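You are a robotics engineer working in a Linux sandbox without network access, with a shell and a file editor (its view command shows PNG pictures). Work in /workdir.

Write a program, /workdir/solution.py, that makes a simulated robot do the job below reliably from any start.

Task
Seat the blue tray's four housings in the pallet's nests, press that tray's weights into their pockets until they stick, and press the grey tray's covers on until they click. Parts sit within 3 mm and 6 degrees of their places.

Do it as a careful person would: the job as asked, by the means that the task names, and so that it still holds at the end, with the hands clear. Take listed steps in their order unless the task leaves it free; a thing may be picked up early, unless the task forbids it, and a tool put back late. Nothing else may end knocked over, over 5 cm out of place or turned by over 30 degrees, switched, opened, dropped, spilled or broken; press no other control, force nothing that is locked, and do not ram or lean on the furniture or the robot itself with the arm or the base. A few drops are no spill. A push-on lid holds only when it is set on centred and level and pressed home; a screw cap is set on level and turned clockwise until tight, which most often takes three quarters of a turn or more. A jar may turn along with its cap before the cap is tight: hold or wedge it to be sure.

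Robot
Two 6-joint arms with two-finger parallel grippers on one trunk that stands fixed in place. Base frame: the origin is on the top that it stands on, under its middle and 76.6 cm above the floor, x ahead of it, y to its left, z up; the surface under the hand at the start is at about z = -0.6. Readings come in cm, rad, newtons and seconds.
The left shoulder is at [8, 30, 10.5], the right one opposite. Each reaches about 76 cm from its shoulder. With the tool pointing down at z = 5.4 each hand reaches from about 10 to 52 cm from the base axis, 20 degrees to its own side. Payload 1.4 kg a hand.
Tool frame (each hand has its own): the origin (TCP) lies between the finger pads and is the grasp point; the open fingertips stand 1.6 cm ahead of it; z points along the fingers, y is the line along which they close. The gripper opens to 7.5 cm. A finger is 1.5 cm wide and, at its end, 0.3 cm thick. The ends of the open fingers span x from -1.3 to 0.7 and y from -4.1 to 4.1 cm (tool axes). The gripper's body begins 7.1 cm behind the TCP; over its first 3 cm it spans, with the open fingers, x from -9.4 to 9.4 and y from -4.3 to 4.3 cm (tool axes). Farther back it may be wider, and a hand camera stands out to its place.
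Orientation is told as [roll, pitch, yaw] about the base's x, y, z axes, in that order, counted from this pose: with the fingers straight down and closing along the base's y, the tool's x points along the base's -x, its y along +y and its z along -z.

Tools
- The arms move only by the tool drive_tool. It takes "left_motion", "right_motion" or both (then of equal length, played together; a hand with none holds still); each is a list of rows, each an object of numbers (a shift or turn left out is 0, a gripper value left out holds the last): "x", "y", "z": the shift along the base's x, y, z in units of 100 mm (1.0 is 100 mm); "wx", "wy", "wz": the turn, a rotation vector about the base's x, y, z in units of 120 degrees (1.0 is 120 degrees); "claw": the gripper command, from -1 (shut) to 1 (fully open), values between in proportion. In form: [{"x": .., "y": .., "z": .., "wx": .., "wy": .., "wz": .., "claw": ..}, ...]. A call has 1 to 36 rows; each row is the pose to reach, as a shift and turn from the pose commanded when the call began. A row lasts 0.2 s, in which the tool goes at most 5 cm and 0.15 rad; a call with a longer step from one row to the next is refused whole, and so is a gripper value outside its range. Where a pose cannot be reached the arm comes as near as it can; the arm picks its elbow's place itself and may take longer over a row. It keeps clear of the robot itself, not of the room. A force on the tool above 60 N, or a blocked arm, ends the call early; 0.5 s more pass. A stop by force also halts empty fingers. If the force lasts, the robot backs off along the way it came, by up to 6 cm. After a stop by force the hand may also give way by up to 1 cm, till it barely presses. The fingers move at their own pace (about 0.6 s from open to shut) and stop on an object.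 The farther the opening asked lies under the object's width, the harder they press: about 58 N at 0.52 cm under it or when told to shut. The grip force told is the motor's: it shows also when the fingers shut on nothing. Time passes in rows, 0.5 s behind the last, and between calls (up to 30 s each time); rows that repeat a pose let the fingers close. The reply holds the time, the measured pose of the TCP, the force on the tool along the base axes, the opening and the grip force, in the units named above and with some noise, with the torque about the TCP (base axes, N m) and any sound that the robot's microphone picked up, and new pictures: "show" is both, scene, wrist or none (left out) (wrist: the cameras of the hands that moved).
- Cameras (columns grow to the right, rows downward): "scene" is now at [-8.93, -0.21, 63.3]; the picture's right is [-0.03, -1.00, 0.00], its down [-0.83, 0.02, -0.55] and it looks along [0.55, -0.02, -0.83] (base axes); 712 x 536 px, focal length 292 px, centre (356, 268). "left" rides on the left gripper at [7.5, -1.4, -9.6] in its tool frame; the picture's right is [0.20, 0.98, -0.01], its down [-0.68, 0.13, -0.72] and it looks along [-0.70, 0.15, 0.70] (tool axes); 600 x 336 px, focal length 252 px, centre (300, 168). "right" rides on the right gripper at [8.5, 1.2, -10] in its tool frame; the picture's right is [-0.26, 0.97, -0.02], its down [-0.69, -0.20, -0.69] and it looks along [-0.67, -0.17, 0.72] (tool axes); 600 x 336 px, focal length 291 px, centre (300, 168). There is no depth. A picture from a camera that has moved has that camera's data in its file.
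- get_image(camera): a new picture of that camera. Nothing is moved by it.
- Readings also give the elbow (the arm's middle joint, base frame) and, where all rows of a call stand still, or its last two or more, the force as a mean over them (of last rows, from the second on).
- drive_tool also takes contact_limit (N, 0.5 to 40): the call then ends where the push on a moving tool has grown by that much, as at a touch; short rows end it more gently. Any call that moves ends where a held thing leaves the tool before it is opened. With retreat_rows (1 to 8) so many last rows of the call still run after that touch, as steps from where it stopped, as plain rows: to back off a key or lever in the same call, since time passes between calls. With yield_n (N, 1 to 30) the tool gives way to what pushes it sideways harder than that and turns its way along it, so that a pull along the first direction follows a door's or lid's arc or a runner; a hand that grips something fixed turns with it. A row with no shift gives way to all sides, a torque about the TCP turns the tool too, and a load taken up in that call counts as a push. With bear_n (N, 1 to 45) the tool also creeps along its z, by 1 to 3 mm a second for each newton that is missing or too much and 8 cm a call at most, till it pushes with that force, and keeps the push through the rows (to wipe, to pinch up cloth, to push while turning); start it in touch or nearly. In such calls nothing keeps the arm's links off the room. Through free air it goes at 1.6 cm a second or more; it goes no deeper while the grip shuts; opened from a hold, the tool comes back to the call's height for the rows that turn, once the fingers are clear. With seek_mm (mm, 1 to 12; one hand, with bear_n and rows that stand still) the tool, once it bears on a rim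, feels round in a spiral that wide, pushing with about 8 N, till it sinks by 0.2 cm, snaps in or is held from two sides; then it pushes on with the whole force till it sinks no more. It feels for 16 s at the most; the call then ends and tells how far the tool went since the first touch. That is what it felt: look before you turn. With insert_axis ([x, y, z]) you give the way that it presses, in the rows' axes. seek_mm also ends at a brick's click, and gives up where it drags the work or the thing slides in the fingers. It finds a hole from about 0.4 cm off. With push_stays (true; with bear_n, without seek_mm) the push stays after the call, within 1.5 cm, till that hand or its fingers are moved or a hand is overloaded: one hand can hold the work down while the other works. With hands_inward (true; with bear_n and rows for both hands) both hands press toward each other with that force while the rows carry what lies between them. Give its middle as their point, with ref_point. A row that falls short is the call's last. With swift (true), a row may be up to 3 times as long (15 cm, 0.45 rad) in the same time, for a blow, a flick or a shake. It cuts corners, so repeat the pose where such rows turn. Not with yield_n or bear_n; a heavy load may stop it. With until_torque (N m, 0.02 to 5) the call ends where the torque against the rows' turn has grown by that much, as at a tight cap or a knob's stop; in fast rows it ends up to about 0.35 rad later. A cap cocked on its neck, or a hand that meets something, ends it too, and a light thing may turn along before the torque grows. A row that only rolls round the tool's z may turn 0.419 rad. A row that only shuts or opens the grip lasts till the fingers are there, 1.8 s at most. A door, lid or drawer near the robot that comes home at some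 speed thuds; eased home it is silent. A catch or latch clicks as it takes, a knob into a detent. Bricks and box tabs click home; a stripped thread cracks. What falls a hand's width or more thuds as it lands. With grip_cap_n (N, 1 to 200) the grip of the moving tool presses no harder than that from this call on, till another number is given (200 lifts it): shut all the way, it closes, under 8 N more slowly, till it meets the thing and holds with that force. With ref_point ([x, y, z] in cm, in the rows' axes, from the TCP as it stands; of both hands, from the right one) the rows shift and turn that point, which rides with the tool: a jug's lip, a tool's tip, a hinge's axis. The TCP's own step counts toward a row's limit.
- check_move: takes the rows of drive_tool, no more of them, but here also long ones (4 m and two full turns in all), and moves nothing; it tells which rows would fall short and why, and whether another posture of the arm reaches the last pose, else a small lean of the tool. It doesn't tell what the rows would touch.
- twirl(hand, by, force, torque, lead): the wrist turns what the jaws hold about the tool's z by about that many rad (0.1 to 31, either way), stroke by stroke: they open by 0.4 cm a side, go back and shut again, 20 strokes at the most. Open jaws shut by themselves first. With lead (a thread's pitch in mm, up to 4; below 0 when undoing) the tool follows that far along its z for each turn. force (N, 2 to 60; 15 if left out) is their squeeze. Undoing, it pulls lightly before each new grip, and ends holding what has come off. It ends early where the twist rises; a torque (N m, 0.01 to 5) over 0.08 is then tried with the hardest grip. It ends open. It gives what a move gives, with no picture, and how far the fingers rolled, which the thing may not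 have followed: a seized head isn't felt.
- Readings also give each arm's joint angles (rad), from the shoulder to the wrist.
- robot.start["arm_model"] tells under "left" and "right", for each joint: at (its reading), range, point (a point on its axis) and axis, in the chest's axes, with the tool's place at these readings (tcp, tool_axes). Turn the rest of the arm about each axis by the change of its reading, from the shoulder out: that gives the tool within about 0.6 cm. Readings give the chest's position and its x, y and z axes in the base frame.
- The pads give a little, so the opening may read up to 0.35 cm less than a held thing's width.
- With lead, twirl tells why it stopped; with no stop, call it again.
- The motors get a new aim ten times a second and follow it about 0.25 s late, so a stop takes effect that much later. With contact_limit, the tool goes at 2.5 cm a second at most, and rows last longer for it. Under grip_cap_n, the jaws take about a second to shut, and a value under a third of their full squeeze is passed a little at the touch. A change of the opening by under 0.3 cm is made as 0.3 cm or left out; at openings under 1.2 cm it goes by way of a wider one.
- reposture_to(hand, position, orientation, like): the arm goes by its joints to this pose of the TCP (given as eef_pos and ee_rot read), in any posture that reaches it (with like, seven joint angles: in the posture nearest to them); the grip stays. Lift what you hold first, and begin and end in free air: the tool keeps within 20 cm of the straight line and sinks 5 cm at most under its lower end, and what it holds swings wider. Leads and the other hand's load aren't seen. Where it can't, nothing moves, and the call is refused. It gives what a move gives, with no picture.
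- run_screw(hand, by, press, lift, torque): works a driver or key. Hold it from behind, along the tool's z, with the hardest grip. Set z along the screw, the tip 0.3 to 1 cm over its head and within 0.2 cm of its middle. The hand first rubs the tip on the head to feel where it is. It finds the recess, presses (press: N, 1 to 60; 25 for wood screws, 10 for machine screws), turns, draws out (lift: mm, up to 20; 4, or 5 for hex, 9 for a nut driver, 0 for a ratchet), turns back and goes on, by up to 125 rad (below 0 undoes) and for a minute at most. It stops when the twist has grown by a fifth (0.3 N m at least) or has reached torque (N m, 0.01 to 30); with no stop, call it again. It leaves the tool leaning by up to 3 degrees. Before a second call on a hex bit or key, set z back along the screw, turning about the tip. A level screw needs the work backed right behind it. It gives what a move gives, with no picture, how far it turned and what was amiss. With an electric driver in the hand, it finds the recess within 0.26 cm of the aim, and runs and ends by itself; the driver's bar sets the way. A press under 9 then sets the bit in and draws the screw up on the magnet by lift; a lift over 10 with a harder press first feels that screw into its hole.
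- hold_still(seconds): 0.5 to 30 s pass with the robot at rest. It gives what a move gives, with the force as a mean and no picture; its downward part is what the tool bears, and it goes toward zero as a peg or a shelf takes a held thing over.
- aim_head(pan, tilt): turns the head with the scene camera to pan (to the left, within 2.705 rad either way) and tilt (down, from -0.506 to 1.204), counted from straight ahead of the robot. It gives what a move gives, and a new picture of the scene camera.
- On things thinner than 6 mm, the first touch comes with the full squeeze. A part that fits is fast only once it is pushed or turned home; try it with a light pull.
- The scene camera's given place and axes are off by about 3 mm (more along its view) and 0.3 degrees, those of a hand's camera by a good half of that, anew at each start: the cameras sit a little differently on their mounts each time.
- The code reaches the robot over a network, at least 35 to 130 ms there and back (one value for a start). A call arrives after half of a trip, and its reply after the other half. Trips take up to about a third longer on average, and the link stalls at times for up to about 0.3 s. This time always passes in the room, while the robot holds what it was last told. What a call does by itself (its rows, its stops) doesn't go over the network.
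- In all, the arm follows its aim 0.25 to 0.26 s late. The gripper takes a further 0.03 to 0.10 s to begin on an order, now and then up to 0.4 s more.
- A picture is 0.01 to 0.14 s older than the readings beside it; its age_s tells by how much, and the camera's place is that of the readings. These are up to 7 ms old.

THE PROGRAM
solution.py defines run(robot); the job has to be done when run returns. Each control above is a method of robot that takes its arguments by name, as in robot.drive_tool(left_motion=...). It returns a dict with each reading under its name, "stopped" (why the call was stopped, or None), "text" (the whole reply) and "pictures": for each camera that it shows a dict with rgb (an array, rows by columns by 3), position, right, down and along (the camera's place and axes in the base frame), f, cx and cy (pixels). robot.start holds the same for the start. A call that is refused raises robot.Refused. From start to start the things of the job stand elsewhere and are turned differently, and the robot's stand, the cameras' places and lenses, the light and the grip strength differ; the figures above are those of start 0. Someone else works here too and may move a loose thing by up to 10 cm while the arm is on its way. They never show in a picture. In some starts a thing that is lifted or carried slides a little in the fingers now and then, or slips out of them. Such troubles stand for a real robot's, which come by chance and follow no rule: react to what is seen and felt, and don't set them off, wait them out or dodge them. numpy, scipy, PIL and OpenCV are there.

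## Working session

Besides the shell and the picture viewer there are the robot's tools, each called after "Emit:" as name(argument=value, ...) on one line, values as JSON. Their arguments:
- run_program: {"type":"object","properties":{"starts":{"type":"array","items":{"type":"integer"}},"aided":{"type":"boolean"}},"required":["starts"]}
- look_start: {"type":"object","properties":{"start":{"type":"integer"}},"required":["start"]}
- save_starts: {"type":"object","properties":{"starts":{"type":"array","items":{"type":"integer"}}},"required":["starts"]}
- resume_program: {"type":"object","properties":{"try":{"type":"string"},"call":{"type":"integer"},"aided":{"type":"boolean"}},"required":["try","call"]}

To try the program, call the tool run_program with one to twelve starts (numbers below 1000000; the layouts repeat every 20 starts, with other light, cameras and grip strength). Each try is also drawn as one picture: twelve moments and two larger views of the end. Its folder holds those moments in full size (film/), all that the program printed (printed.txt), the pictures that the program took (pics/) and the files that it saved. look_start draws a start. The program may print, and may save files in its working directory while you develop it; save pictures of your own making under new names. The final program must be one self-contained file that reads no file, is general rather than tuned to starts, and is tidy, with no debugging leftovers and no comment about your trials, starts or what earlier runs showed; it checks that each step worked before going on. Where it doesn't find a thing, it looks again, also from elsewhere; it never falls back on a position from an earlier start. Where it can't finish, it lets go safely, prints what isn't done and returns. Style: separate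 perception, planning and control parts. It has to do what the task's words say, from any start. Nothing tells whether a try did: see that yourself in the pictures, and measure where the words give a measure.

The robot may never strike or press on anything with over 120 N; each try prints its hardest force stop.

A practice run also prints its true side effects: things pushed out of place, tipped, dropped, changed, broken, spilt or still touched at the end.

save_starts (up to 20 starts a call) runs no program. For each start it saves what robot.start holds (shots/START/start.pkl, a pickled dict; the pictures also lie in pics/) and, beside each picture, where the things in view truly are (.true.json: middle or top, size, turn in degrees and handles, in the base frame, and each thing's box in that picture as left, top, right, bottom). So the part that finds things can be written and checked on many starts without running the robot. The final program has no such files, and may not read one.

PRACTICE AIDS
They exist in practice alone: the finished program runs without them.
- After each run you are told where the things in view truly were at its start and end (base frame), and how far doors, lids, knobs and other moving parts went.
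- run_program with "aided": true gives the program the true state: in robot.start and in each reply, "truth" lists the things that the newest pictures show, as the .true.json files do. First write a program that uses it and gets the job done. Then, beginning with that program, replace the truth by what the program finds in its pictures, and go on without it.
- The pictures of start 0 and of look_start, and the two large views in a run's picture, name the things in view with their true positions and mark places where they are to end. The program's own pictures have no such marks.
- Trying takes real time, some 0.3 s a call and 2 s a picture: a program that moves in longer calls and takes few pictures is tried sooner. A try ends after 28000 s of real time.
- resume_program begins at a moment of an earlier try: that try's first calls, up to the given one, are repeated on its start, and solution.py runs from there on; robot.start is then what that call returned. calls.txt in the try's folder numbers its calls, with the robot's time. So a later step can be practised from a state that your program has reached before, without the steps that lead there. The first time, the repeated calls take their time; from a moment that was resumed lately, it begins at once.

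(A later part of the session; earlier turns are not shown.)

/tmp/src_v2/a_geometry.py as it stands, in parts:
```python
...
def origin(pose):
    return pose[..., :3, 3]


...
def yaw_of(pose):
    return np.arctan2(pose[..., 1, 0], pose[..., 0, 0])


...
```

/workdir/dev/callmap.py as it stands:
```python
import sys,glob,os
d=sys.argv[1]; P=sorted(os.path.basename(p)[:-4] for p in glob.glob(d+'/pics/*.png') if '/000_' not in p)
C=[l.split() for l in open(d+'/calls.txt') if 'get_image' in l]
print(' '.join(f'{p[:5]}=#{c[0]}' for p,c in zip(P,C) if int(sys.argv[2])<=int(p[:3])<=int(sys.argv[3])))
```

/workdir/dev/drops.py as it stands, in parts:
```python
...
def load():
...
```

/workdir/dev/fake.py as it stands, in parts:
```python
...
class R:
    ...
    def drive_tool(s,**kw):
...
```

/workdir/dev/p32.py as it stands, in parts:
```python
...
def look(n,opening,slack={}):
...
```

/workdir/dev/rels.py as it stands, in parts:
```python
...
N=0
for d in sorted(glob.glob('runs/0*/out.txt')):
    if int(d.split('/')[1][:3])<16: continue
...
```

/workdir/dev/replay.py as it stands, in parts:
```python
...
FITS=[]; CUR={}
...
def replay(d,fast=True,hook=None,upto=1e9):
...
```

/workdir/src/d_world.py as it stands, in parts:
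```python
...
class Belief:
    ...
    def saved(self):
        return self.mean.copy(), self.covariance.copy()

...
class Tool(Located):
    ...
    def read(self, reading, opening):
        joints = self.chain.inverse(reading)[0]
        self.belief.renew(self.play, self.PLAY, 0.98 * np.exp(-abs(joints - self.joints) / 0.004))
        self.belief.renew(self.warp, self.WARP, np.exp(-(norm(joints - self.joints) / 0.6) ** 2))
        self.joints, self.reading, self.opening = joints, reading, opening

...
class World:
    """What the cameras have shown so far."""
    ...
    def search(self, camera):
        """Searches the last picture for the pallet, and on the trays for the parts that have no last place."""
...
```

```bash
cd /workdir && sed -n 97,153p src/a_geometry.py && cat > solution.py <<'E'
def run(robot):
    def show(tag, r):
        extra = [l for l in r["text"].split("\n") if not l.startswith(("left_", "right_", "chest", "head", "time", "stops so"))]
        print(tag, r["right_eef_pos"], r["right_ee_rot"], r["right_joint angles"], r["right_contact_force"], extra)
    show("start", robot.start)
    print(robot.check_move(right_motion=[{"z": 0.0}, {"z": 0.1}, {"z": 0.3}])["text"])
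    show("up 1", robot.drive_tool(right_motion=[{"z": 0.1}] * 2))
    show("up 2", robot.drive_tool(right_motion=[{"z": 0.1}, {"z": 0.2}, {"z": 0.2}]))
    for sign, count in ((-1, 5), (1, 10)):
        for i in range(count):
            show(f"yaw {3 * sign}", robot.drive_tool(right_motion=[{"wz": sign * 3 / 120}] * 2))
E
```

```text
class Chain:
    """The kinematics of one arm as its motors see it."""
    JOINTS = [0, 1, 3, 4, 5, 6]

    def __init__(self, start, hand):
        model, chest = start["arm_model"][hand], np.array(start["chest position"])
        self.home = np.array(model["at"])[self.JOINTS]
        self.low, self.high = np.array(model["range"])[self.JOINTS].T
        self.points = np.array(model["point"])[self.JOINTS] + chest
        self.axes = unit(np.array(model["axis"], float)[self.JOINTS])
        self.tool = frame(model["tcp"] + chest, orthonormal(model["tool_axes"]).T)

    def forward(self, joints):
        """The tool's pose, and how it shifts and turns with each joint."""
        turns = rot(((joints - self.home)[..., None] * self.axes).reshape(-1, 3)).reshape(joints.shape + (3, 3))
        links = frame(self.points, turns) @ frame(-self.points)
        for k in range(1, 6):
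            links[..., k, :, :] = links[..., k - 1, :, :] @ links[..., k, :, :]
        tool = links[..., 5, :, :] @ self.tool
        axes = (links[..., :3, :3] @ self.axes[..., None])[..., 0]
        levers = origin(tool)[..., None, :] - origin(links @ frame(self.points))
        return tool, np.concatenate([np.cross(axes, levers), axes], -1)

    def shoulder_toward(self, places):
        """Where the shoulder joint is when the arm points to each place."""
        base, shoulder = self.points[:2]
        return base * FLAT + shoulder * UP + norm((shoulder - base) * FLAT) * unit((places - base) * FLAT)

    def swung(self, tool, shift):
        """The tool's pose after a small shift that is made with the wrist at rest."""
        joints = self.inverse(tool)[0]
        before, slopes = self.forward(joints)
        joints[:3] += np.linalg.solve(slopes[:3, :3].T, shift)
        return self.forward(joints)[0] @ inv(before) @ tool

    def inverse(self, tool, joints=None):
        """The joint angles for tool poses, and how far they stay inside their ranges (below 0: no way)."""
        if joints is None:
            x, y, _ = np.moveaxis(origin(tool) - self.points[0], -1, 0)
            joints = np.broadcast_to(self.home, tool.shape[:-2] + (6,)).copy()
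            joints[..., 0] += np.arctan2(y, x) * self.axes[0, 2]
            upright, slopes = self.forward(joints)
            joints[..., 5] += (rotvec(tool @ inv(upright)) * slopes[..., 5, 3:]).sum(-1)
        scale = np.repeat([1.0, 20.0], 3)
        for _ in range(30):
            reached, slopes = self.forward(joints)
            error = np.concatenate([origin(tool) - origin(reached), rotvec(tool @ inv(reached))], -1) * scale
            if abs(error).max() < 1e-3:
                break
            slopes = slopes * scale
            damped = slopes @ slopes.swapaxes(-1, -2) + 0.1 * np.eye(6)
            step = np.linalg.solve(damped, slopes @ error[..., None])[..., 0]
            joints = joints + step / np.maximum(1, abs(step).max(-1, keepdims=True) / 0.4)
        margin = np.minimum(joints - self.low, self.high - joints).min(-1)
        return joints, np.where(norm(error) < 0.05, margin, -1.0)
```

Emit:
resume_program(try="032_start24695", call=671)

```text
start 24695: the program ran to its end; ended at 848 s after 18 calls; force stops 0; side effects: batch cover1 is still touched; picture: runs/035_start24695/film.png
truly, at the start (base frame, cm): nest pallet middle [33.9, 5.6, 0.7], turned -86.0 degrees; speaker housing middle [26.4, 27.2, 2.0], turned 5.0 degrees; speaker housing middle [23.6, 38.9, 2.0], turned -148.0 degrees; speaker housing middle [39.1, 27.7, 2.0], turned 178.0 degrees; speaker housing middle [36.8, 38.5, 2.0], turned 64.0 degrees; ballast weight middle [49.1, 27.3, 1.2], turned -178.0 degrees; housing cover middle [41.5, -12.9, 0.7], turned 34.0 degrees; ballast weight middle [48.5, 33.0, 1.2], turned 2.0 degrees; housing cover middle [42.8, -24.1, 0.7], turned -173.0 degrees; ballast weight middle [47.9, 38.0, 1.2], turned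 9.0 degrees; housing cover middle [28.8, -12.7, 0.7], turned -150.0 degrees; ballast weight middle [47.0, 42.9, 1.2], turned 176.0 degrees; housing cover middle [31.0, -24.4, 0.7], turned 110.0 degrees; housing tray middle [35.8, 33.3, 0.4], turned 98.0 degrees; steel weight middle [40.2, -37.4, 1.0], turned 1.0 degrees; steel weight middle [40.0, -40.6, 0.7], turned -48.0 degrees
truly, at the end (base frame, cm): nest pallet middle [33.9, 5.6, 0.7], turned -86.0 degrees; speaker housing middle [28.1, 0.0, 2.4], turned 4.0 degrees; speaker housing middle [27.3, 10.3, 2.4], turned -175.0 degrees; speaker housing middle [40.4, 0.8, 2.4], turned -176.0 degrees; speaker housing middle [39.6, 11.2, 2.4], turned 4.0 degrees; housing cover middle [27.1, 10.3, 4.5], turned -175.0 degrees; housing cover middle [39.9, 1.1, 7.3], turned 13.0 degrees; housing cover middle [39.8, 11.2, 4.5], turned 5.0 degrees; housing cover middle [27.9, 0.0, 4.5], turned -176.0 degrees; leaflet middle [58.9, -0.6, 12.6], turned -84.0 degrees; cover tray middle [35.9, -18.2, -0.2], turned -84.0 degrees; mobile phone middle [35.5, 49.9, 0.2], turned -83.0 degrees; kitchen scale tare button middle [16.1, 71.7, 1.3], slid to -0.0 (shut 0.0, open 0.2); work board middle [38.7, 43.8, -0.4], turned -84.0 degrees; kitchen scale middle [24.1, 78.1, 0.3], turned -84.0 degrees; housing tray middle [35.8, 33.2, 0.4], turned 98.0 degrees
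truly, parts that move: kitchen scale tare button slides from 0 (shut) to 2 (open) mm: -0 at the start, -0 to -0 on the way, -0 at the end
tool's z of: [0.524, -0.175]"]
yaw -3 [39.88, 1.58, 9.61] [-0.009, 0.115, 2.567] [0.885, 0.744, 0.0, 0.944, 1.433, 1.684, -1.684] [-3.0, -4.6, -1.9] ["right joints allow a turn about the tool's z of: [0.524, -0.349]"]
yaw -3 [39.81, 1.44, 9.6] [-0.012, 0.115, 2.511] [0.885, 0.754, 0.0, 0.927, 1.443, 1.684, -1.628] [-4.4, -5.0, -2.1] ["right joints allow a turn about the tool's z of: [0.349, -0.349]"]
yaw 3 [39.54, 1.22, 9.22] [0.011, 0.114, 2.55] [0.887, 0.747, 0.0, 0.953, 1.442, 1.684, -1.662] [4.2, 4.7, 0.6] ["right joints allow a turn about the tool's z of: [0.524, -0.349]"]
yaw 3 [39.67, 1.17, 9.28] [0.009, 0.113, 2.604] [0.883, 0.724, 0.0, 0.991, 1.417, 1.684, -1.721] [3.9, 5.1, 0.9] ["right joints allow a turn about the tool's z of: [0.524, -0.175]"]
yaw 3 [39.59, 1.21, 9.32] [0.007, 0.113, 2.658] [0.883, 0.702, 0.0, 1.028, 1.396, 1.684, -1.775] [4.2, 4.6, 0.8] ["right joints allow a turn about the tool's z of: [0.698, -0.175]"]
yaw 3 [39.67, 1.2, 9.27] [0.009, 0.115, 2.709] [0.881, 0.686, 0.0, 1.056, 1.379, 1.684, -1.827] [0.1, 2.3, -0.5] ["right joints allow a turn about the tool's z of: [0.698, -0.175]"]
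yaw 3 [39.65, 1.31, 9.21] [0.009, 0.115, 2.761] [0.881, 0.67, 0.0, 1.084, 1.361, 1.684, -1.88] [3.7, 4.4, -0.2] ["right joints allow a turn about the tool's z of: [0.873, 0.0]"]
yaw 3 [39.67, 1.21, 9.21] [0.011, 0.117, 2.815] [0.878, 0.649, 0.0, 1.119, 1.34, 1.684, -1.939] [3.8, 4.0, 0.7] ["right joints allow a turn about the tool's z of: [1.047, 0.0]"]
yaw 3 [39.65, 1.17, 9.26] [0.012, 0.114, 2.866] [0.873, 0.635, 0.0, 1.14, 1.332, 1.679, -1.995] [3.5, 4.7, 0.9] ["right joints allow a turn about the tool's z of: [1.047, 0.0]"]
yaw 3 [39.63, 1.24, 9.24] [0.013, 0.115, 2.913] [0.873, 0.62, 0.0, 1.164, 1.316, 1.679, -2.04] [2.6, 6.2, 0.5] ["right joints allow a turn about the tool's z of: [1.222, 0.0]"]
yaw 3 [39.64, 1.25, 9.24] [0.013, 0.115, 2.913] [0.873, 0.62, 0.0, 1.164, 1.314, 1.679, -2.042] [3.2, 5.1, 1.0] ['right hand out of reach, approached as far as the arm can: row 1 (row 1: joint 6 at its end (1 is at the shoulder); short by 0.1 cm and 0.052 rad)', "right joints allow a turn about the tool's z of: [1.222, 0.0]"]
yaw 3 [39.62, 1.28, 9.25] [0.013, 0.115, 2.915] [0.874, 0.621, 0.0, 1.164, 1.316, 1.679, -2.042] [1.8, 1.6, -1.0] ['right hand out of reach, approached as far as the arm can: row 1 (row 1: joint 6 at its end (1 is at the shoulder); short by 0.1 cm and 0.052 rad)', "right joints allow a turn about the tool's z of: [1.222, 0.0]"]
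```

```bash
cd /workdir && cp /tmp/final_v2.py solution.py; grep -n -i -A5 -B2 "stopp\|ended early\|force stop\|above 60" runs/0*/out.txt | sed -E 's/ +/ /g; s/ t[0-9]+ / /; s/\[ /[/g; s/ \]/]/g; s/runs\///; s/\/out.txt//' | cut -c1-330 | head -70; grep -c "out of reach" runs/0[23]*/out.txt | grep -v ":0"; sed -n '639,656p' runs/032_start24695/calls.txt | awk '{printf "%s %s | ", $1,$2}'; python3 dev/callmap.py runs/032_start650017 180 250;  sed -n '175,215p' runs/032_start650017/calls.txt | awk '{printf "%s %s | ", $1,$2}'
```

```text
015_start14-572- #355 transfer.press_home.push l3 [38.55 7.54 6.21] e [-0.44 0.17 -1.12] F [6 -4 46] o 2.11
015_start14-573- #356 transfer.press_home.push l3 [38.52 7.58 6.05] e [-0.47 0.21 -1.28] F [0 1 48] o 2.11
015_start14:574: #357 transfer.press_home.push l3 [38.83 7.44 7.1] e [-0.16 0.07 -0.23] F [1 0 20] o 2.11 stops so far: 1, the hardest at 60 N stopped in row 3 (left hand): the force on the tool passed its limit at 60 N (the readings are from after the stop); the commanded pose is now the measured one
015_start14-575- #358 transfer.press_home.push l5 [38.87 7.48 7.13] e [-0.12 0.11 -0.2] F [1 -1 19] o 2.11 stops so far: 1, the hardest at 60 N
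015_start14-576-> let_go left C9 [39.33 8.91 4.68]
015_start14-577- #359 g.let_go.grip l3 [38.94 7.6 7.19] e [-0.05 0.23 -0.14] F [2 -1 19] o 3.2 stops so far: 1, the hardest at 60 N
015_start14-578- #360 let_go.rise.steer l3 [38.71 7.76 7.62] e [-0.24 0.16 -1.07] F [-3 3 -1] o 3.24 stops so far: 1, the hardest at 60 N
015_start14-579- #361 LOOK C9:94/0.87/13 H3:84/0.98/2 P0:66/0.85/4 C12:95/0.95/0 W7:60/1.00/0
--
015_start14-765- #509 transfer.press_home.push l3 [38.34 7.75 5.9] e [-0.3 0.17 -1.18] F [8 -8 47] o 2.15 stops so far: 1, the hardest at 60 N
015_start14-766- #510 transfer.press_home.push l3 [38.3 7.73 5.78] e [-0.34 0.15 -1.3] F [1 -1 47] o 2.15 stops so far: 1, the hardest at 60 N
015_start14:767: #511 transfer.press_home.push l3 [38.52 7.64 6.81] e [-0.12 0.06 -0.27] F [2 -1 19] o 2.15 stops so far: 2, the hardest at 62 N stopped in row 3 (left hand): the force on the tool passed its limit at 62 N (the readings are from after the stop); the commanded pose is now the measured one
015_start14-768- #512 transfer.press_home.push l4 [38.55 7.71 6.85] e [-0.09 0.13 -0.23] F [4 -2 18] o 2.15 stops so far: 2, the hardest at 62 N
015_start14-769-> let_go left C9 [39.26 8.92 4.72]
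015_start14-770- #513 g.let_go.grip l3 [38.53 7.82 6.85] e [-0.11 0.24 -0.23] F [1 -2 17] o 3.16 stops so far: 2, the hardest at 62 N
015_start14-771- #514 let_go.rise.steer l3 [38.48 7.91 7.4] e [-0.06 0.09 -0.95] F [-4 2 0] o 3.24 stops so far: 2, the hardest at 62 N
015_start14-772- #515 LOOK C9:93/0.80/3 H3:81/1.00/1 C12:97/0.95/0 W7:60/1.00/0 P0:46/0.96/1
--
016_start14-72- H4 err [-0.16 0.05 -0.08] yaw 1.0 tilt 2.5/5 inhand [-0.37 -0.07 -0.17 2.58 -1.07 2.98]
016_start14-73-> place left H4 [38.81 -1.9 4.42]
016_start14:74: #46 place.bring.travel l15 [44.48 27.07 10.19] e [5.34 26.52 1.02] F [1 0 1] o 0.0 stopped in row 4 (left hand): the held thing left the tool; the commanded pose is now the measured one
016_start14-75-PRINT Setback: a housing slipped out of the fingers.
016_start14-76-> take_stock
016_start14-77- #47 take_stock.park.travel l17 [17.89 54.63 14.87] e [0.01 -0.14 -0.18] F [1 3 1] o 0.0
016_start14-78- #48 LOOK P0:513/0.98/1 C9:128/0.94/0 C11:128/0.93/0 C12:128/0.89/0 C10:128/0.95/0 H1:73/0.74/0 H3:80/0.96/1 H2:79/0.91/0 W6:60/0.97/0 W7:60/1.00/0 W5:60/1.00/0 W8:60/1.00/0
016_start14-79-< take_stock H4:80/0.94/1 missing
--
016_start2-302- W5 err [0.02 0.25 -0.29] yaw 0.7 tilt 0.4/0 W7 err [0.03 0.11 -0.19] yaw 0.9 tilt 1.3/0 inhand [0. -0.02 0.03 0.51 0.57 0.1]
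016_start2-303-> place left W7 [35.5 -1.9 2.97]
016_start2:304: #196 place.bring.travel l14 [37.85 6.12 8.31] e [2.93 8.15 -0.53] F [-1 1 -1] o 0.0 stopped in row 10 (left hand): the held thing left the tool; the commanded pose is now the measured one
016_start2-305-PRINT Setback: a weight slipped out of the fingers.
016_start2-306-> take_stock
016_start2-307- #197 take_stock.park.travel l22 [19.72 52.86 14.89] e [-0.09 0.02 -0.23] F [2 3 2] o 0.0
016_start2-308- #198 LOOK P0:176/0.92/0 C11:128/0.96/0 C12:128/0.98/0 C10:128/0.92/0 C9:128/0.93/0 H4:72/0.96/0 H2:72/0.96/2 H1:77/0.88/0 H3:76/0.96/1 W6:60/1.00/0 W5:60/1.00/0 W8:60/1.00/0
016_start2-309-< take_stock W7:60/0.75/2 W7:60/0.75/1 W7:26/0.77/0 missing
--
016_start6-303- H1 err [-0.14 -0.42 -0.22] yaw 0.4 tilt 5.4/5 inhand [0.2 0.02 -0.33 5.82 1.29 4.18]
016_start6-304-> place left H1 [38.39 1.93 3.79]
016_start6:305: #206 place.bring.travel l15 [38.88 10.27 9.52] e [0.41 3.72 1.57] F [-2 1 -1] o 0.0 stopped in row 13 (left hand): the held thing left the tool; the commanded pose is now the measured one
016_start6-306-PRINT Setback: a housing slipped out of the fingers.
016_start6-307-> take_stock
016_start6-308- #207 take_stock.park.travel l20 [19.45 52.39 14.75] e [0.11 -0.04 -0.16] F [1 1 0] o 0.0
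016_start6-309- #208 LOOK P0:316/0.95/0 C10:128/0.95/0 C9:128/0.91/0 C11:128/0.93/0 C12:128/0.86/0 H3:73/0.78/0 H2:73/0.96/0 H4:76/0.93/0 W8:60/0.83/0 W6:60/1.00/0 W7:60/0.83/0 W5:60/0.98/0
016_start6-310-< take_stock H1:79/1.00/1 missing
--
016_start8-695- #457 click_on.press_home.push l3 [39.95 12.6 6.16] e [-0.2 0.19 -0.93] F [7 -1 39] o 2.18
016_start8-696- #458 click_on.press_home.push l3 [39.93 12.61 5.98] e [-0.22 0.2 -1.11] F [3 1 48] o 2.18
016_start8:697: #459 click_on.press_home.push l3 [40.04 12.47 6.84] e [-0.11 0.06 -0.25] F [2 1 18] o 2.18 stops so far: 1, the hardest at 60 N stopped in row 3 (left hand): the force on the tool passed its limit at 60 N (the readings are from after the stop); the commanded pose is now the measured one
016_start8-698- #460 click_on.press_home.push l4 [40.04 12.45 6.9] e [-0.11 0.04 -0.19] F [5 0 16] o 2.18 stops so far: 1, the hardest at 60 N
016_start8-699-> lower left C10 [40.79 12.19 4.97] (0, 0, 0)
016_start8-700- #461 LOOK C10:95/0.92/2 H3:72/0.92/2 W7:60/1.00/1 P0:42/0.93/3
016_start8-701- H2 err [0.48 -0.01 -0.08] yaw -0.6 tilt 0.2/0 W8 err [0.48 -0.01 -0.03] yaw 0.4 tilt 0.2/0 C10 err [0.65 0.03 -0.14] yaw -0.5 tilt 3.3/3 inhand [-0.04 -0.03 0. -0.27 2.12 0.41]
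016_start8-702- #462 LOOK C10:96/0.92/0 H3:72/0.90/0 W7:60/1.00/0 P0:41/0.90/1
--
017_start11-175- #109 LOOK W9:26/0.69/0 W6:60/1.00/1 W7:56/1.00/1 W8:56/1.00/0
017_start11-176- W6 err [0.32 -0.11 -0.24] yaw -0.0 tilt 0.2/0 W7 err [0.24 -0.03 -0.21] yaw 0.6 tilt 0.1/0 W9 err [0.25 -0.03 -0.11] yaw 0.3 tilt 0.8/1 inhand [-0.04 0.02 0.01 0.37 0.1 0.03]
017_start11:177: #110 run.run._assemble l11 [44.78 8.16 7.32] e [-3.53 -9.05 3.45] F [0 0 0] o 0.0 stopped in row 6 (left hand): the held thing left the tool; the commanded pose is now the measured one
017_start11-178- #111 _assemble.face.travel l18 [50.1 14.99 9.83] e [7.88 2.28 -3.2] F [-6 2 -2] o 7.49 left hand out of reach, approached as far as the arm can: row 6 (row 6: joint 4 at its end (1 is at the shoulder); short by 0.9 cm and 0.0 rad)
017_start11-179-PRINT Setback the left arm didn't arrive (out of reach)
017_start11-180-> transfer left W7 [19.86 -14.78 2.31]
017_start11-181- #112 g.pick.travel l6 [48.3 21.6 5.72] e [-0.44 -0.07 -0.4] F [6 -1 1] o 3.07
017_start11-182- #113 LOOK W7:60/1.00/0 W6:52/0.80/2 W8:25/1.00/10
--
019_start19-895- C11 err [-0.04 -0.44 0.05] yaw 0.8 tilt 0.3/0 inhand [0.03 0.02 0.08 -0.15 0.19 0.26]
019_start19-896-> place right C11 [25.39 -15.55 4.55]
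019_start19:897: #598 bring.travel.slippery r14 [24.43 -38.86 9.34] e [-0.92 -23.31 -1.02] F [0 0 -2] o 0.0 stopped in row 5 (right hand): the held thing left the tool; the commanded pose is now the measured one
019_start19-898-PRINT Setback: a cover slipped out of the fingers.
019_start19-899-> take_stock
019_start19-900- #599 park.travel.slippery r14 [19.85 -51.78 14.63] e [-0.09 -0.15 -0.05] F [-2 2 -1] o 0.0
019_start19-901- #600 LOOK P0:177/0.86/0 C12:128/0.88/0 C10:128/0.83/0 C13:128/0.89/3 H2:75/0.73/0 W6:60/1.00/1 H4:32/0.66/0 H3:30/0.27/0 H5:25/0.00/0
runs/022_start27/out.txt:1
639 796.0 | 640 797.2 | 641 798.1 | 642 799.2 | 643 800.1 | 644 801.1 | 645 802.1 | 646 803.3 | 647 804.5 | 648 805.6 | 649 806.8 | 650 808.0 | 651 809.7 | 652 811.7 | 653 812.9 | 654 815.1 | 655 815.2 | 656 817.5 | 181_l=#153 188_l=#160 196_l=#167 198_l=#169 201_l=#172 208_l=#178 210_l=#180 220_l=#189 227_l=#196 240_l=#208 244_r=#211 247_r=#214
175 235.1 | 176 236.5 | 177 237.7 | 178 237.7 | 179 241.5 | 180 241.5 | 181 243.3 | 182 244.3 | 183 245.3 | 184 246.3 | 185 247.3 | 186 248.3 | 187 249.3 | 188 250.2 | 189 250.3 | 190 251.5 | 191 252.5 | 192 253.7 | 193 254.7 | 194 256.1 | 195 257.2 | 196 257.3 | 197 258.5 | 198 259.5 | 199 260.5 | 200 261.5 | 201 263.1 | 202 264.2 | 203 265.4 | 204 266.7 | 205 268.1 | 206 270.0 | 207 271.4 | 208 271.4 | 209 279.2 | 210 283.8 | 211 283.9 | 212 285.6 | 213 286.6 | 214 286.6 | 215 288.1 | 
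```

```bash
cd /workdir && cat > dev/snaps.py <<'E'
import re,glob,numpy as np
for d in sorted(glob.glob('runs/0*/out.txt')):
    if int(d.split('/')[1][:3])<20: continue
    out=[];seq=[]
    for l in open(d):
        if l.startswith('> transfer'): cur=l.split()[3][0]
        m=re.match(r'  #(\d+) t\d+ (\S+) \w+ \[(.*?)\] e \[(.*?)\] F \[(.*?)\] o (\S+)',l)
        if not m: continue
        if 'press_home' in m[2]: seq.append(m[5].split()[2]+('*' if 'snap' in l or 'heard: click' in l else ''))
        elif seq:
            if cur=='C' or len(seq)>3: out.append(cur+','.join(seq[:-1][-3:]))
            seq=[]
    print(d.split('/')[1][4:].replace('start',''),*out)
E
python3 dev/snaps.py
```

```text
20 C28,35,50 C25* C26* C28* C25*
21 C26* C24* C27* C26*
22 C28* C27* C27* C27*
25 C26,34* C33,42,50 C29,33,45* C34,45,52 C25,39* C26,33*
28 C29,38* C28* C28,34* C26,34*
34 W26,39,48 C25* C27* C26* C28*
23 W32,48,50 W27,31,42* C24* C C25* C
24 W25,34,52 W33,44,48 W31,46,48 W34,44,52 C42,48,53 C39,46,55 C26* C30,43,50 C40,44,48 C37,46,52 C44,47,49 C37,46,53 C30,41,49 C29,36,48 C36,47,55 C27,38* C24* C24*
26 C28* C27* C25* C28*
27 C42,45,52 C27,36,53 C38,45,51 C26,36,48 C41,44,49 C40,43,50 C24,28,32* C34,45,48 C37,45,48 C25,30,37* C27,33* C26,33,51 C39,45,49 C39,47,51 C41,46,56 C28,38,54 C42,47,49 C35,47,50 C31,42,41*
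24 W36,46,50 C24* C39,47,50 C29,32* C24* C25*
27 C25,30* C26,33* C27,33* C25*
29 C26,34* C28,33* C30,36* C25,39*
30 C28* C27,39,51 C30,42,50 C43,48,52 C35,47,50 C44,44,49 C27,40,50 C44,43,48 C29,40,51 C26* C29*
31 C28,34* C20* C26* C12,22*
32 W27,35,44* C26* C27* C C27*
33 C26* C27* C28* C26*
35 C28* C26* C28* C28*
36 C27* C27* C27* C26*
37 W28,31,47* C27* C24* C26* C27*
38 C44,48,54 C28* C26,34* C24,29,37* C27,33*
39 C28,36* C30,33* C28,32* C24*
100279 W38,44,51 C27* C26* C26* C24*
100279 C27* C25*
50 W27,32,47* C28* C26* C26* C24*
52 W24,32,40* C27* C25* C27* C29*
54 W26,33,42* W33,42,50 W26,33,41* C25* C24* C26* C24*
56 C29* C27* C25* C26*
57 W26,32,43* C29,35* C26,39* C26,35* C27,32*
58 C25,32,44* C29,36* C26* C25*
61 W34,46,49 W37,48,58 C26* C27* C26* C24*
65 C33,47,53 C28,40,47* C27,35,46* C26*
65 C27,33,43*
24695 C26,36* C26,36* C24,33,41* C27,35*
3319 W26,30,37* C24* C25* C44,47,52 C34,48,52 C30,38,50 C34,42,48 C26* C11,19*
650017 C26* C25* C28* C27*
```

```bash
cd /workdir && cat > dev/cov2.py <<'E'
import re,glob,numpy as np
R=[]
for d in sorted(glob.glob('runs/0*/out.txt')):
    if int(d.split('/')[1][:3])<22: continue
    T=open(d).read().split('> transfer ')[1:]
    for t in T:
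        h=t.split('\n')[0]
        if h.split()[1][0]!='C' or float(h.replace(']',' ').split()[-1])<3 or '> lower' not in t: continue
        parts=t.split('> lower'); look=[l for l in parts[0].split('\n') if 'LOOK' in l][-1]
        n=len(parts)-1; ok='snap' in parts[1].split('confirm_')[0] or 'heard: click' in parts[1]
        last=[l for l in parts[1].split('< lower')[0].split('\n') if 'LOOK' in l]
        off=re.search(r'< lower offset (.*)',parts[1])
        R.append((ok,n,d.split('/')[1][:3]+d.split('/')[1][9:],h.split()[0][0],look.split('LOOK')[1],last[-1].split('LOOK')[1] if last else '',off and re.sub(' +',' ',off[1])))
print(len(R),sum(r[0] for r in R))
for r in R:
    if not r[0]: print(*r[1:],sep=' |')
for ok in (True,False):
    v=np.array([[float(x) for x in re.search(r'H\d:(\d+)/([\d.]+)/(\d+)',r[4]).groups()] for r in R if r[0]==ok]); print(ok,np.percentile(v,[10,25,50,75,90],axis=0).T)
E
python3 dev/cov2.py
```

```text
100 92
2 |02224 |r | C12:94/0.84/0 H5:55/0.82/3 H2:65/0.97/2 W8:32/1.00/1 C11:46/1.00/2 | C12:94/0.90/1 H2:106/0.97/2 P0:55/0.89/3 W8:60/1.00/2 |[0.11 0.32 0.26 0.34] [-0.02 -0.1 0.32]
6 |02230 |r | C13:99/0.87/0 C12:109/1.00/1 P0:55/0.87/1 W7:57/1.00/0 H2:40/0.93/15 H5:53/0.85/1 | C13:99/0.84/2 C12:110/0.97/1 P0:66/0.86/1 H5:49/0.92/0 W7:36/1.00/1 |[0.27 0.35 1.27 1.07] [ 0.01 -0.27 0.34]
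2 |02230 |r | C13:99/0.94/1 H2:68/0.84/1 H4:57/0.95/6 W6:41/1.00/1 W8:24/0.96/1 | C13:99/0.83/0 H4:52/0.75/1 W6:35/1.00/5 |[0.04 0.37 0.43 0.97] [-0.03 -0.03 0.37]
3 |02538 |r | C12:93/0.89/1 H2:74/0.86/5 H5:105/1.00/7 P0:81/0.88/6 H4:63/0.95/3 H3:66/1.00/0 W7:54/1.00/1 W8:60/0.97/1 W9:48/1.00/1 W6:31/0.81/3 | C12:94/0.85/0 H5:120/1.00/1 H4:70/0.97/1 P0:74/0.92/1 W7:60/1.00/1 W8:60/1.00/0 C10:40/1.00/1 |[0.17 0.31 0.72 0.29] [-0.17 -0.03 0.31]
2 |03050 |r | C12:90/0.87/2 H2:72/1.00/0 C10:102/0.97/0 H4:39/0.92/0 H5:56/0.98/1 W8:36/1.00/1 W9:43/1.00/0 W6:21/1.00/0 | C12:89/0.92/2 H5:120/0.97/1 H4:61/0.97/1 W8:60/1.00/1 P0:63/0.94/2 W9:60/0.98/0 |[0.23 0.37 0.78 0.46] [-0.11 -0.2 0.37]
3 |03065 |r | C11:102/0.94/3 H5:72/0.89/1 H3:49/0.92/5 W7:60/1.00/1 | C11:101/0.94/5 H3:54/0.98/2 H5:40/0.62/0 |[0.14 0.39 0.45 0.19] [0.07 0.12 0.39]
9 |0333319 |r | C13:96/0.91/1 H4:72/0.79/7 C10:54/0.98/4 W9:29/0.83/1 | C13:97/0.91/5 C10:78/0.99/2 |[0.04 0.33 0.24 0.65] [-0.04 -0.01 0.33]
3 |0333319 |r | C13:94/0.82/0 H4:74/0.77/4 C12:56/0.82/1 W9:30/0.83/1 | C13:94/0.90/3 C10:111/0.95/0 P0:60/0.98/2 |[0.07 0.23 0.74 0.37] [-0.06 -0.04 0.23]
True [[ 64.     70.75   75.     82.    103.7  ]
 [  0.801   0.89    0.96    0.99    1.   ]
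 [  0.      1.      1.      2.      6.   ]]
False [[50.5    64.75   72.     72.5    74.    ]
 [ 0.784   0.8125  0.85    0.9     0.951 ]
 [ 0.7     1.      3.5     5.5     9.4   ]]
```

```bash
cd /workdir && export OMP_NUM_THREADS=1 && cp -r src /tmp/src_v2 && cat > dev/exact.py <<'E'
# runs the program itself on a logged try's replies
exec(open('/workdir/dev/replay.py').read().split("def replay")[0])
class End(Exception): pass
class Logged:
    class Refused(Exception): pass
    def __init__(s,d,upto): s.L=pickle.load(open(d+'/log.pkl','rb')); s.start=s.L[0][2]; s.n=0; s.upto=upto; s.truth=None
    def __getattr__(s,name):
        def call(**kw):
            s.n+=1; CUR['n']=s.n
            if s.n>s.upto or s.n>=len(s.L): raise End
            if s.L[s.n][0]!=name: print('diverged at',s.n); raise End
            s.truth=s.L[s.n][2].get('truth') or s.truth
            return s.L[s.n][2]
        return call
nm=lambda t:f'{t.shape.name[0].upper()}{(t.slot[0]-91)//6}'
def exact(d,upto,before=None,after=None):
    R=Logged(d,upto); J=Job(R); ob=World.observe
    def observe(W,cam,sl):
        if before: before(R,J,cam)
        r=ob(W,cam,sl)
        if after: after(R,J,cam,r[0])
        return r
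    World.observe=observe
    try: J.run()
    except End: pass
    World.observe=ob
    return J
E
cat > dev/x1.py <<'E'
exec(open('/workdir/dev/exact.py').read())
import copy
S={}
def before(R,J,cam):
    if R.n in (377,): S[R.n]=copy.deepcopy(J.world.belief.saved())
    FITS.clear()
def after(R,J,cam,seen):
    W=J.world
    if R.n>255:
        print(R.n,'P',origin(W.pallet.pose),round(yaw_of(W.pallet.pose)/DEG,1),*[f"{nm(t)} {W.belief.mean[t.slot][:2]}" for t in W.things if t.fast and (t.shape is HOUSING or nm(t) in('C10','W9'))],'|',*[f"{nm(f['t'])}:{f['sup']:.2f}/{f['surp']:.0f} {f['ch'][:3]} sw{f['dev'][0]:.1f}" for f in FITS if nm(f['t'])=='H4'])
exact('runs/033_start3319',450,before,after)
E
timeout 550 python3 dev/x1.py | sed -E 's/ +/ /g; s/\[ /[/g; s/ \]/]/g'
```

```text
Setback: a housing isn't where it was seen.
Setback hunt False [31.33 17.94 3.62] 35.857582126596824 4.239153790181499 0.3097438712741153
Setback foreign? 0.869395948934772 0.21180664750466155
257 P [31.7 -10.45 1.8] 1.8 H2 [-0.03 -0.07] H4 [-0.03 0.05] H5 [-0.15 -0.01] H3 [-0.05 -0.04] |
259 P [31.7 -10.47 1.8] 1.8 H2 [-0.03 -0.06] H4 [-0.03 0.05] H5 [-0.15 -0.01] H3 [-0.06 -0.04] |
262 P [31.7 -10.47 1.8] 1.8 H2 [-0.03 -0.06] H4 [-0.03 0.05] H5 [-0.15 -0.01] H3 [-0.06 -0.04] |
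266 P [31.66 -10.45 1.81] 1.8 H2 [-0.03 -0.06] H4 [-0.03 0.05] H5 [-0.15 -0.01] H3 [-0.06 -0.04] |
269 P [31.66 -10.42 1.81] 1.8 H2 [-0.03 -0.06] H4 [-0.03 0.05] H5 [-0.15 -0.01] H3 [-0.05 -0.03] |
271 P [31.66 -10.42 1.81] 1.8 H2 [-0.03 -0.06] H4 [-0.03 0.05] H5 [-0.15 -0.01] H3 [-0.05 -0.04] |
277 P [31.66 -10.42 1.81] 1.8 H2 [-0.03 -0.07] H4 [-0.03 0.05] H5 [-0.15 -0.01] H3 [-0.05 -0.05] |
279 P [31.62 -10.42 1.82] 1.7 H2 [-0.01 -0.06] H4 [-0.09 0.04] H5 [-0.15 -0.01] H3 [-0.05 -0.05] | H4:0.72/5 [-0.16 -0.12 0.11] sw0.1
288 P [31.63 -10.42 1.82] 1.7 H2 [0. -0.05] H4 [-0.09 0.04] H5 [-0.15 -0.01] H3 [-0.05 -0.05] | H4:0.84/0 [0.06 0.04 0.01] sw-0.0
295 P [31.63 -10.42 1.82] 1.7 H2 [0. -0.05] H4 [-0.09 0.04] H5 [-0.15 -0.01] H3 [-0.05 -0.05] | H4:0.83/0 [-0.01 0.05 -0.] sw0.0
302 P [31.62 -10.44 1.82] 1.6 H2 [0. -0.03] H4 [-0.1 0.] H5 [-0.15 -0.01] H3 [-0.05 -0.05] | H4:0.82/2 [-0. -0.12 0.03] sw0.1
311 P [31.61 -10.44 1.82] 1.6 H2 [0.01 -0.03] H4 [-0.11 -0.] H5 [-0.15 -0.01] H3 [-0.05 -0.05] | H4:0.74/3 [-0.12 -0.01 0.05] sw0.2
313 P [31.6 -10.44 1.82] 1.6 H2 [0.01 -0.03] H4 [-0.11 -0.01] H5 [-0.15 -0.01] W9 [0. 0.] H3 [-0.05 -0.05] |
316 P [31.6 -10.44 1.82] 1.5 H2 [0.01 -0.03] H4 [-0.11 -0.01] H5 [-0.15 -0.01] W9 [-0. -0.] H3 [-0.05 -0.05] |
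320 P [31.6 -10.44 1.82] 1.5 H2 [0.01 -0.03] H4 [-0.11 -0.01] H5 [-0.15 -0.01] W9 [-0. -0.] H3 [-0.05 -0.05] |
322 P [31.61 -10.45 1.83] 1.5 H2 [0. -0.03] H4 [-0.12 -0.01] H5 [-0.15 -0.01] W9 [0. 0.] H3 [-0.04 -0.06] |
328 P [31.61 -10.45 1.82] 1.6 H2 [0. -0.03] H4 [-0.13 -0.01] H5 [-0.15 -0.01] W9 [0. 0.] H3 [-0.02 -0.04] |
339 P [31.61 -10.45 1.82] 1.6 H2 [0.01 -0.01] H4 [-0.12 0.] H5 [-0.15 -0.01] W9 [0. 0.] H3 [-0.01 -0.03] |
341 P [31.65 -10.44 1.83] 1.7 H2 [0.01 -0.02] H4 [-0.14 -0.] H5 [-0.15 -0.01] W9 [0. 0.] C10 [-0. -0.] H3 [-0.01 -0.03] |
343 P [31.65 -10.44 1.83] 1.7 H2 [0.01 -0.02] H4 [-0.14 -0.] H5 [-0.15 -0.01] W9 [0. 0.] C10 [-0. -0.] H3 [-0.01 -0.03] |
347 P [31.65 -10.44 1.83] 1.7 H2 [0.01 -0.02] H4 [-0.14 -0.] H5 [-0.15 -0.01] W9 [0. 0.] C10 [-0. -0.] H3 [-0.01 -0.03] |
349 P [31.66 -10.44 1.83] 1.7 H2 [0.01 -0.02] H4 [-0.12 -0.] H5 [-0.13 -0.01] W9 [0.02 0.] C10 [-0. -0.] H3 [-0.02 -0.03] | H4:1.00/2 [0.09 -0.05 -0.04] sw-0.2
354 P [31.66 -10.44 1.83] 1.7 H2 [0.03 -0.02] H4 [-0.11 -0.02] H5 [-0.09 0.] W9 [0.02 -0.01] C10 [-0.03 -0.01] H3 [-0.02 -0.03] | H4:0.97/1 [0. -0.01 -0.01] sw-0.2
356 P [31.66 -10.44 1.83] 1.7 H2 [0.03 -0.02] H4 [-0.1 -0.02] H5 [-0.08 0.] W9 [0.03 -0.02] C10 [-0.03 -0.] H3 [-0.02 -0.03] | H4:0.97/1 [0. -0. -0.01] sw-0.1
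367 P [31.66 -10.45 1.83] 1.6 H2 [0.04 -0.02] H4 [-0.1 -0.03] H5 [-0.08 -0.] W9 [0.03 -0.02] C10 [-0.03 -0.] H3 [0. -0.02] | H4:0.97/0 [0. -0.01 -0.] sw-0.1
369 P [31.66 -10.45 1.83] 1.6 H2 [0.04 -0.02] H4 [-0.1 -0.03] H5 [-0.08 -0.] W9 [0.03 -0.02] C10 [-0.03 -0.] H3 [0. -0.02] |
371 P [31.66 -10.45 1.83] 1.6 H2 [0.04 -0.02] H4 [-0.1 -0.03] H5 [-0.08 -0.] W9 [0.03 -0.02] C10 [-0.03 -0.] H3 [0. -0.02] |
375 P [31.66 -10.45 1.83] 1.6 H2 [0.04 -0.02] H4 [-0.1 -0.03] H5 [-0.08 -0.] W9 [0.03 -0.02] C10 [-0.03 -0.] H3 [0. -0.02] |
377 P [31.63 -10.46 1.84] 1.5 H2 [0.04 -0.02] H4 [-0.13 -0.03] H5 [-0.09 -0.] W9 [0.03 0.] C10 [-0.05 -0.01] H3 [0. -0.02] | H4:0.79/7 [-0.27 -0.14 0.19] sw0.4
384 P [31.64 -10.45 1.84] 1.5 H2 [0.05 -0.02] H4 [-0.13 -0.03] H5 [-0.09 -0.] W9 [0.03 -0.] C10 [-0.05 -0.01] H3 [0. -0.02] |
392 P [31.62 -10.45 1.84] 1.4 H2 [0.05 -0.01] H4 [-0.15 -0.03] H5 [-0.09 -0.] W9 [0.05 0.01] C10 [-0.06 -0.01] H3 [0. -0.02] | H4:0.80/6 [-0.1 -0.03 0.16] sw0.4
395 P [31.63 -10.45 1.84] 1.3 H2 [0.06 -0.01] H4 [-0.15 -0.03] H5 [-0.09 -0.] W9 [0.05 0.01] C10 [-0.07 -0.01] H3 [0. -0.02] |
397 P [31.64 -10.45 1.84] 1.3 H2 [0.06 -0.01] H4 [-0.15 -0.03] H5 [-0.09 -0.] W9 [0.05 0.01] C10 [-0.07 -0.01] H3 [0. -0.02] |
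412 P [31.61 -10.44 1.84] 1.3 H2 [0.06 -0.01] H4 [-0.16 -0.03] H5 [-0.09 -0.] W9 [0.08 0.02] C10 [-0.07 -0.01] H3 [0. -0.02] | H4:0.76/6 [-0.16 0.05 0.15] sw0.4
416 P [31.62 -10.45 1.84] 1.2 H2 [0.06 -0.01] H4 [-0.17 -0.04] H5 [-0.09 -0.] W9 [0.08 0.02] C10 [-0.08 -0.01] H3 [0. -0.02] |
418 P [31.62 -10.45 1.84] 1.2 H2 [0.06 -0.01] H4 [-0.17 -0.04] H5 [-0.09 -0.] W9 [0.08 0.02] C10 [-0.08 -0.01] H3 [0. -0.02] |
426 P [31.6 -10.45 1.84] 1.1 H2 [0.06 -0.01] H4 [-0.18 -0.04] H5 [-0.09 -0.] W9 [0.1 0.02] C10 [-0.08 -0.01] H3 [0. -0.02] | H4:0.83/6 [-0.13 0.01 0.15] sw0.4
430 P [31.61 -10.45 1.84] 1.1 H2 [0.07 -0.01] H4 [-0.18 -0.04] H5 [-0.09 -0.] W9 [0.1 0.02] C10 [-0.09 -0.01] H3 [0. -0.02] |
432 P [31.61 -10.45 1.84] 1.1 H2 [0.07 -0.01] H4 [-0.18 -0.04] H5 [-0.09 -0.] W9 [0.1 0.02] C10 [-0.09 -0.02] H3 [0. -0.02] |
439 P [31.58 -10.44 1.85] 1.0 H2 [0.07 -0.] H4 [-0.2 -0.04] H5 [-0.09 -0.] W9 [0.12 0.02] C10 [-0.09 -0.02] H3 [0. -0.02] | H4:0.86/6 [-0.16 0.03 0.13] sw0.4
442 P [31.59 -10.44 1.84] 1.0 H2 [0.07 -0.] H4 [-0.2 -0.04] H5 [-0.09 -0.] W9 [0.12 0.02] C10 [-0.09 -0.02] H3 [0. -0.02] |
449 P [31.57 -10.44 1.85] 1.0 H2 [0.07 -0.] H4 [-0.21 -0.03] H5 [-0.09 -0.] W9 [0.14 0.02] C10 [-0.09 -0.02] H3 [0. -0.02] | H4:0.79/3 [-0.08 0.03 0.12] sw0.3
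```

```bash
cd /workdir && cat dev/covstat.py; echo ----; cat dev/rel.py; echo ----; for d in runs/02[0-8]* runs/033*; do [ -f $d/out.txt ] && echo -n "$(basename $d):$(grep -c ' err ' $d/out.txt):$(grep -c 'PRINT Setback' $d/out.txt) "; done
```

```text
import glob,re,sys
for f in sorted(glob.glob('runs/01[5-9]_start*/out.txt')+glob.glob('runs/02*_start*/out.txt')):
    L=open(f).read().split('\n'); out=[]
    for i,l in enumerate(L):
        m=re.match(r'> place (\w+) (C\d+) \[(.*)\]',l)
        if m and float(m.group(3).split()[2])>3:
            j=i+1
            while j<len(L) and not L[j].startswith(('> transfer','> take_stock')): j+=1
            B=L[i:j]; n=sum(x.startswith('> lower') for x in B)
            if not n: continue
            looks=[k for k,x in enumerate(B) if 'LOOK' in x]; h=re.search(r'(H\d) err',B[looks[0]+1])
            fl=next(k for k,x in enumerate(B) if x.startswith('< lower')) if any(x.startswith('< lower') for x in B) else len(B)
            seen=''.join('H' if h and h.group(1)+':' in B[k] else 'p' if 'P0' in B[k] else '-' for k in looks if k<fl)
            last=B[[k for k in looks if k<fl][-1]+1]; e=re.findall(r'([HC])\d+ err \[(.*?)\]',last)
            import numpy as np
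            e=dict((a,np.array(b.split(),float)) for a,b in e); d=np.linalg.norm((e['C']-e['H'])[:2]) if len(e)==2 else -1
            out.append(f"{m.group(1)[0]}:{seen:4s} {d:.2f} x{n}")
    print(f.split('/')[1].ljust(12),' | '.join(out))
----
# perception error of the held part against its seat's housing, at the last look before lowering
import sys,re,numpy as np
np.set_printoptions(precision=2,suppress=True,linewidth=200)
A={'W':[],'C':[]}
for d in sys.argv[1:]:
    for blk in open(d+'/out.txt').read().split('> transfer ')[1:]:
        h,p=blk.split()[:2]
        if p[0] in 'WC' and 'lower.steer' in blk:
            l=[x for x in blk[:blk.index('g.lower.steer')].split('\n') if ' err ' in x][-1]; f=lambda k:[np.array(x.split(),float) for x in re.findall(k+r' err \[(.*?)\]',l)]
            if f(r'H\d') and f(p): A[p[0]].append(np.r_[f(p)[0]-f(r'H\d')[0],h=='left'])
for k,v in A.items():
    v=np.array(v); v=v[abs(v[:,:3]).max(1)<1]
    for h in(0,1): u=v[v[:,3]==h,:3]; print(k,'rl'[h],len(u),'mean',u.mean(0),'sd',u.std(0),'worst',np.sort(np.hypot(u[:,0],u[:,1]))[-4:])
----
020_start20:80:0 020_start21:81:3 020_start22:78:0 020_start25:97:0 020_start28:81:3 020_start34:90:0 021_start23:119:11 021_start24:178:5 021_start26:104:4 021_start27:249:14 022_start24:104:4 022_start27:85:2 022_start29:96:3 022_start30:118:11 025_start31:95:3 025_start32:78:3 025_start33:80:0 025_start35:93:3 025_start36:82:0 025_start37:84:0 025_start38:88:0 025_start39:86:0 028_start100279:94:0 033_start24695:82:0 033_start3319:125:3 033_start650017:87:0 
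```

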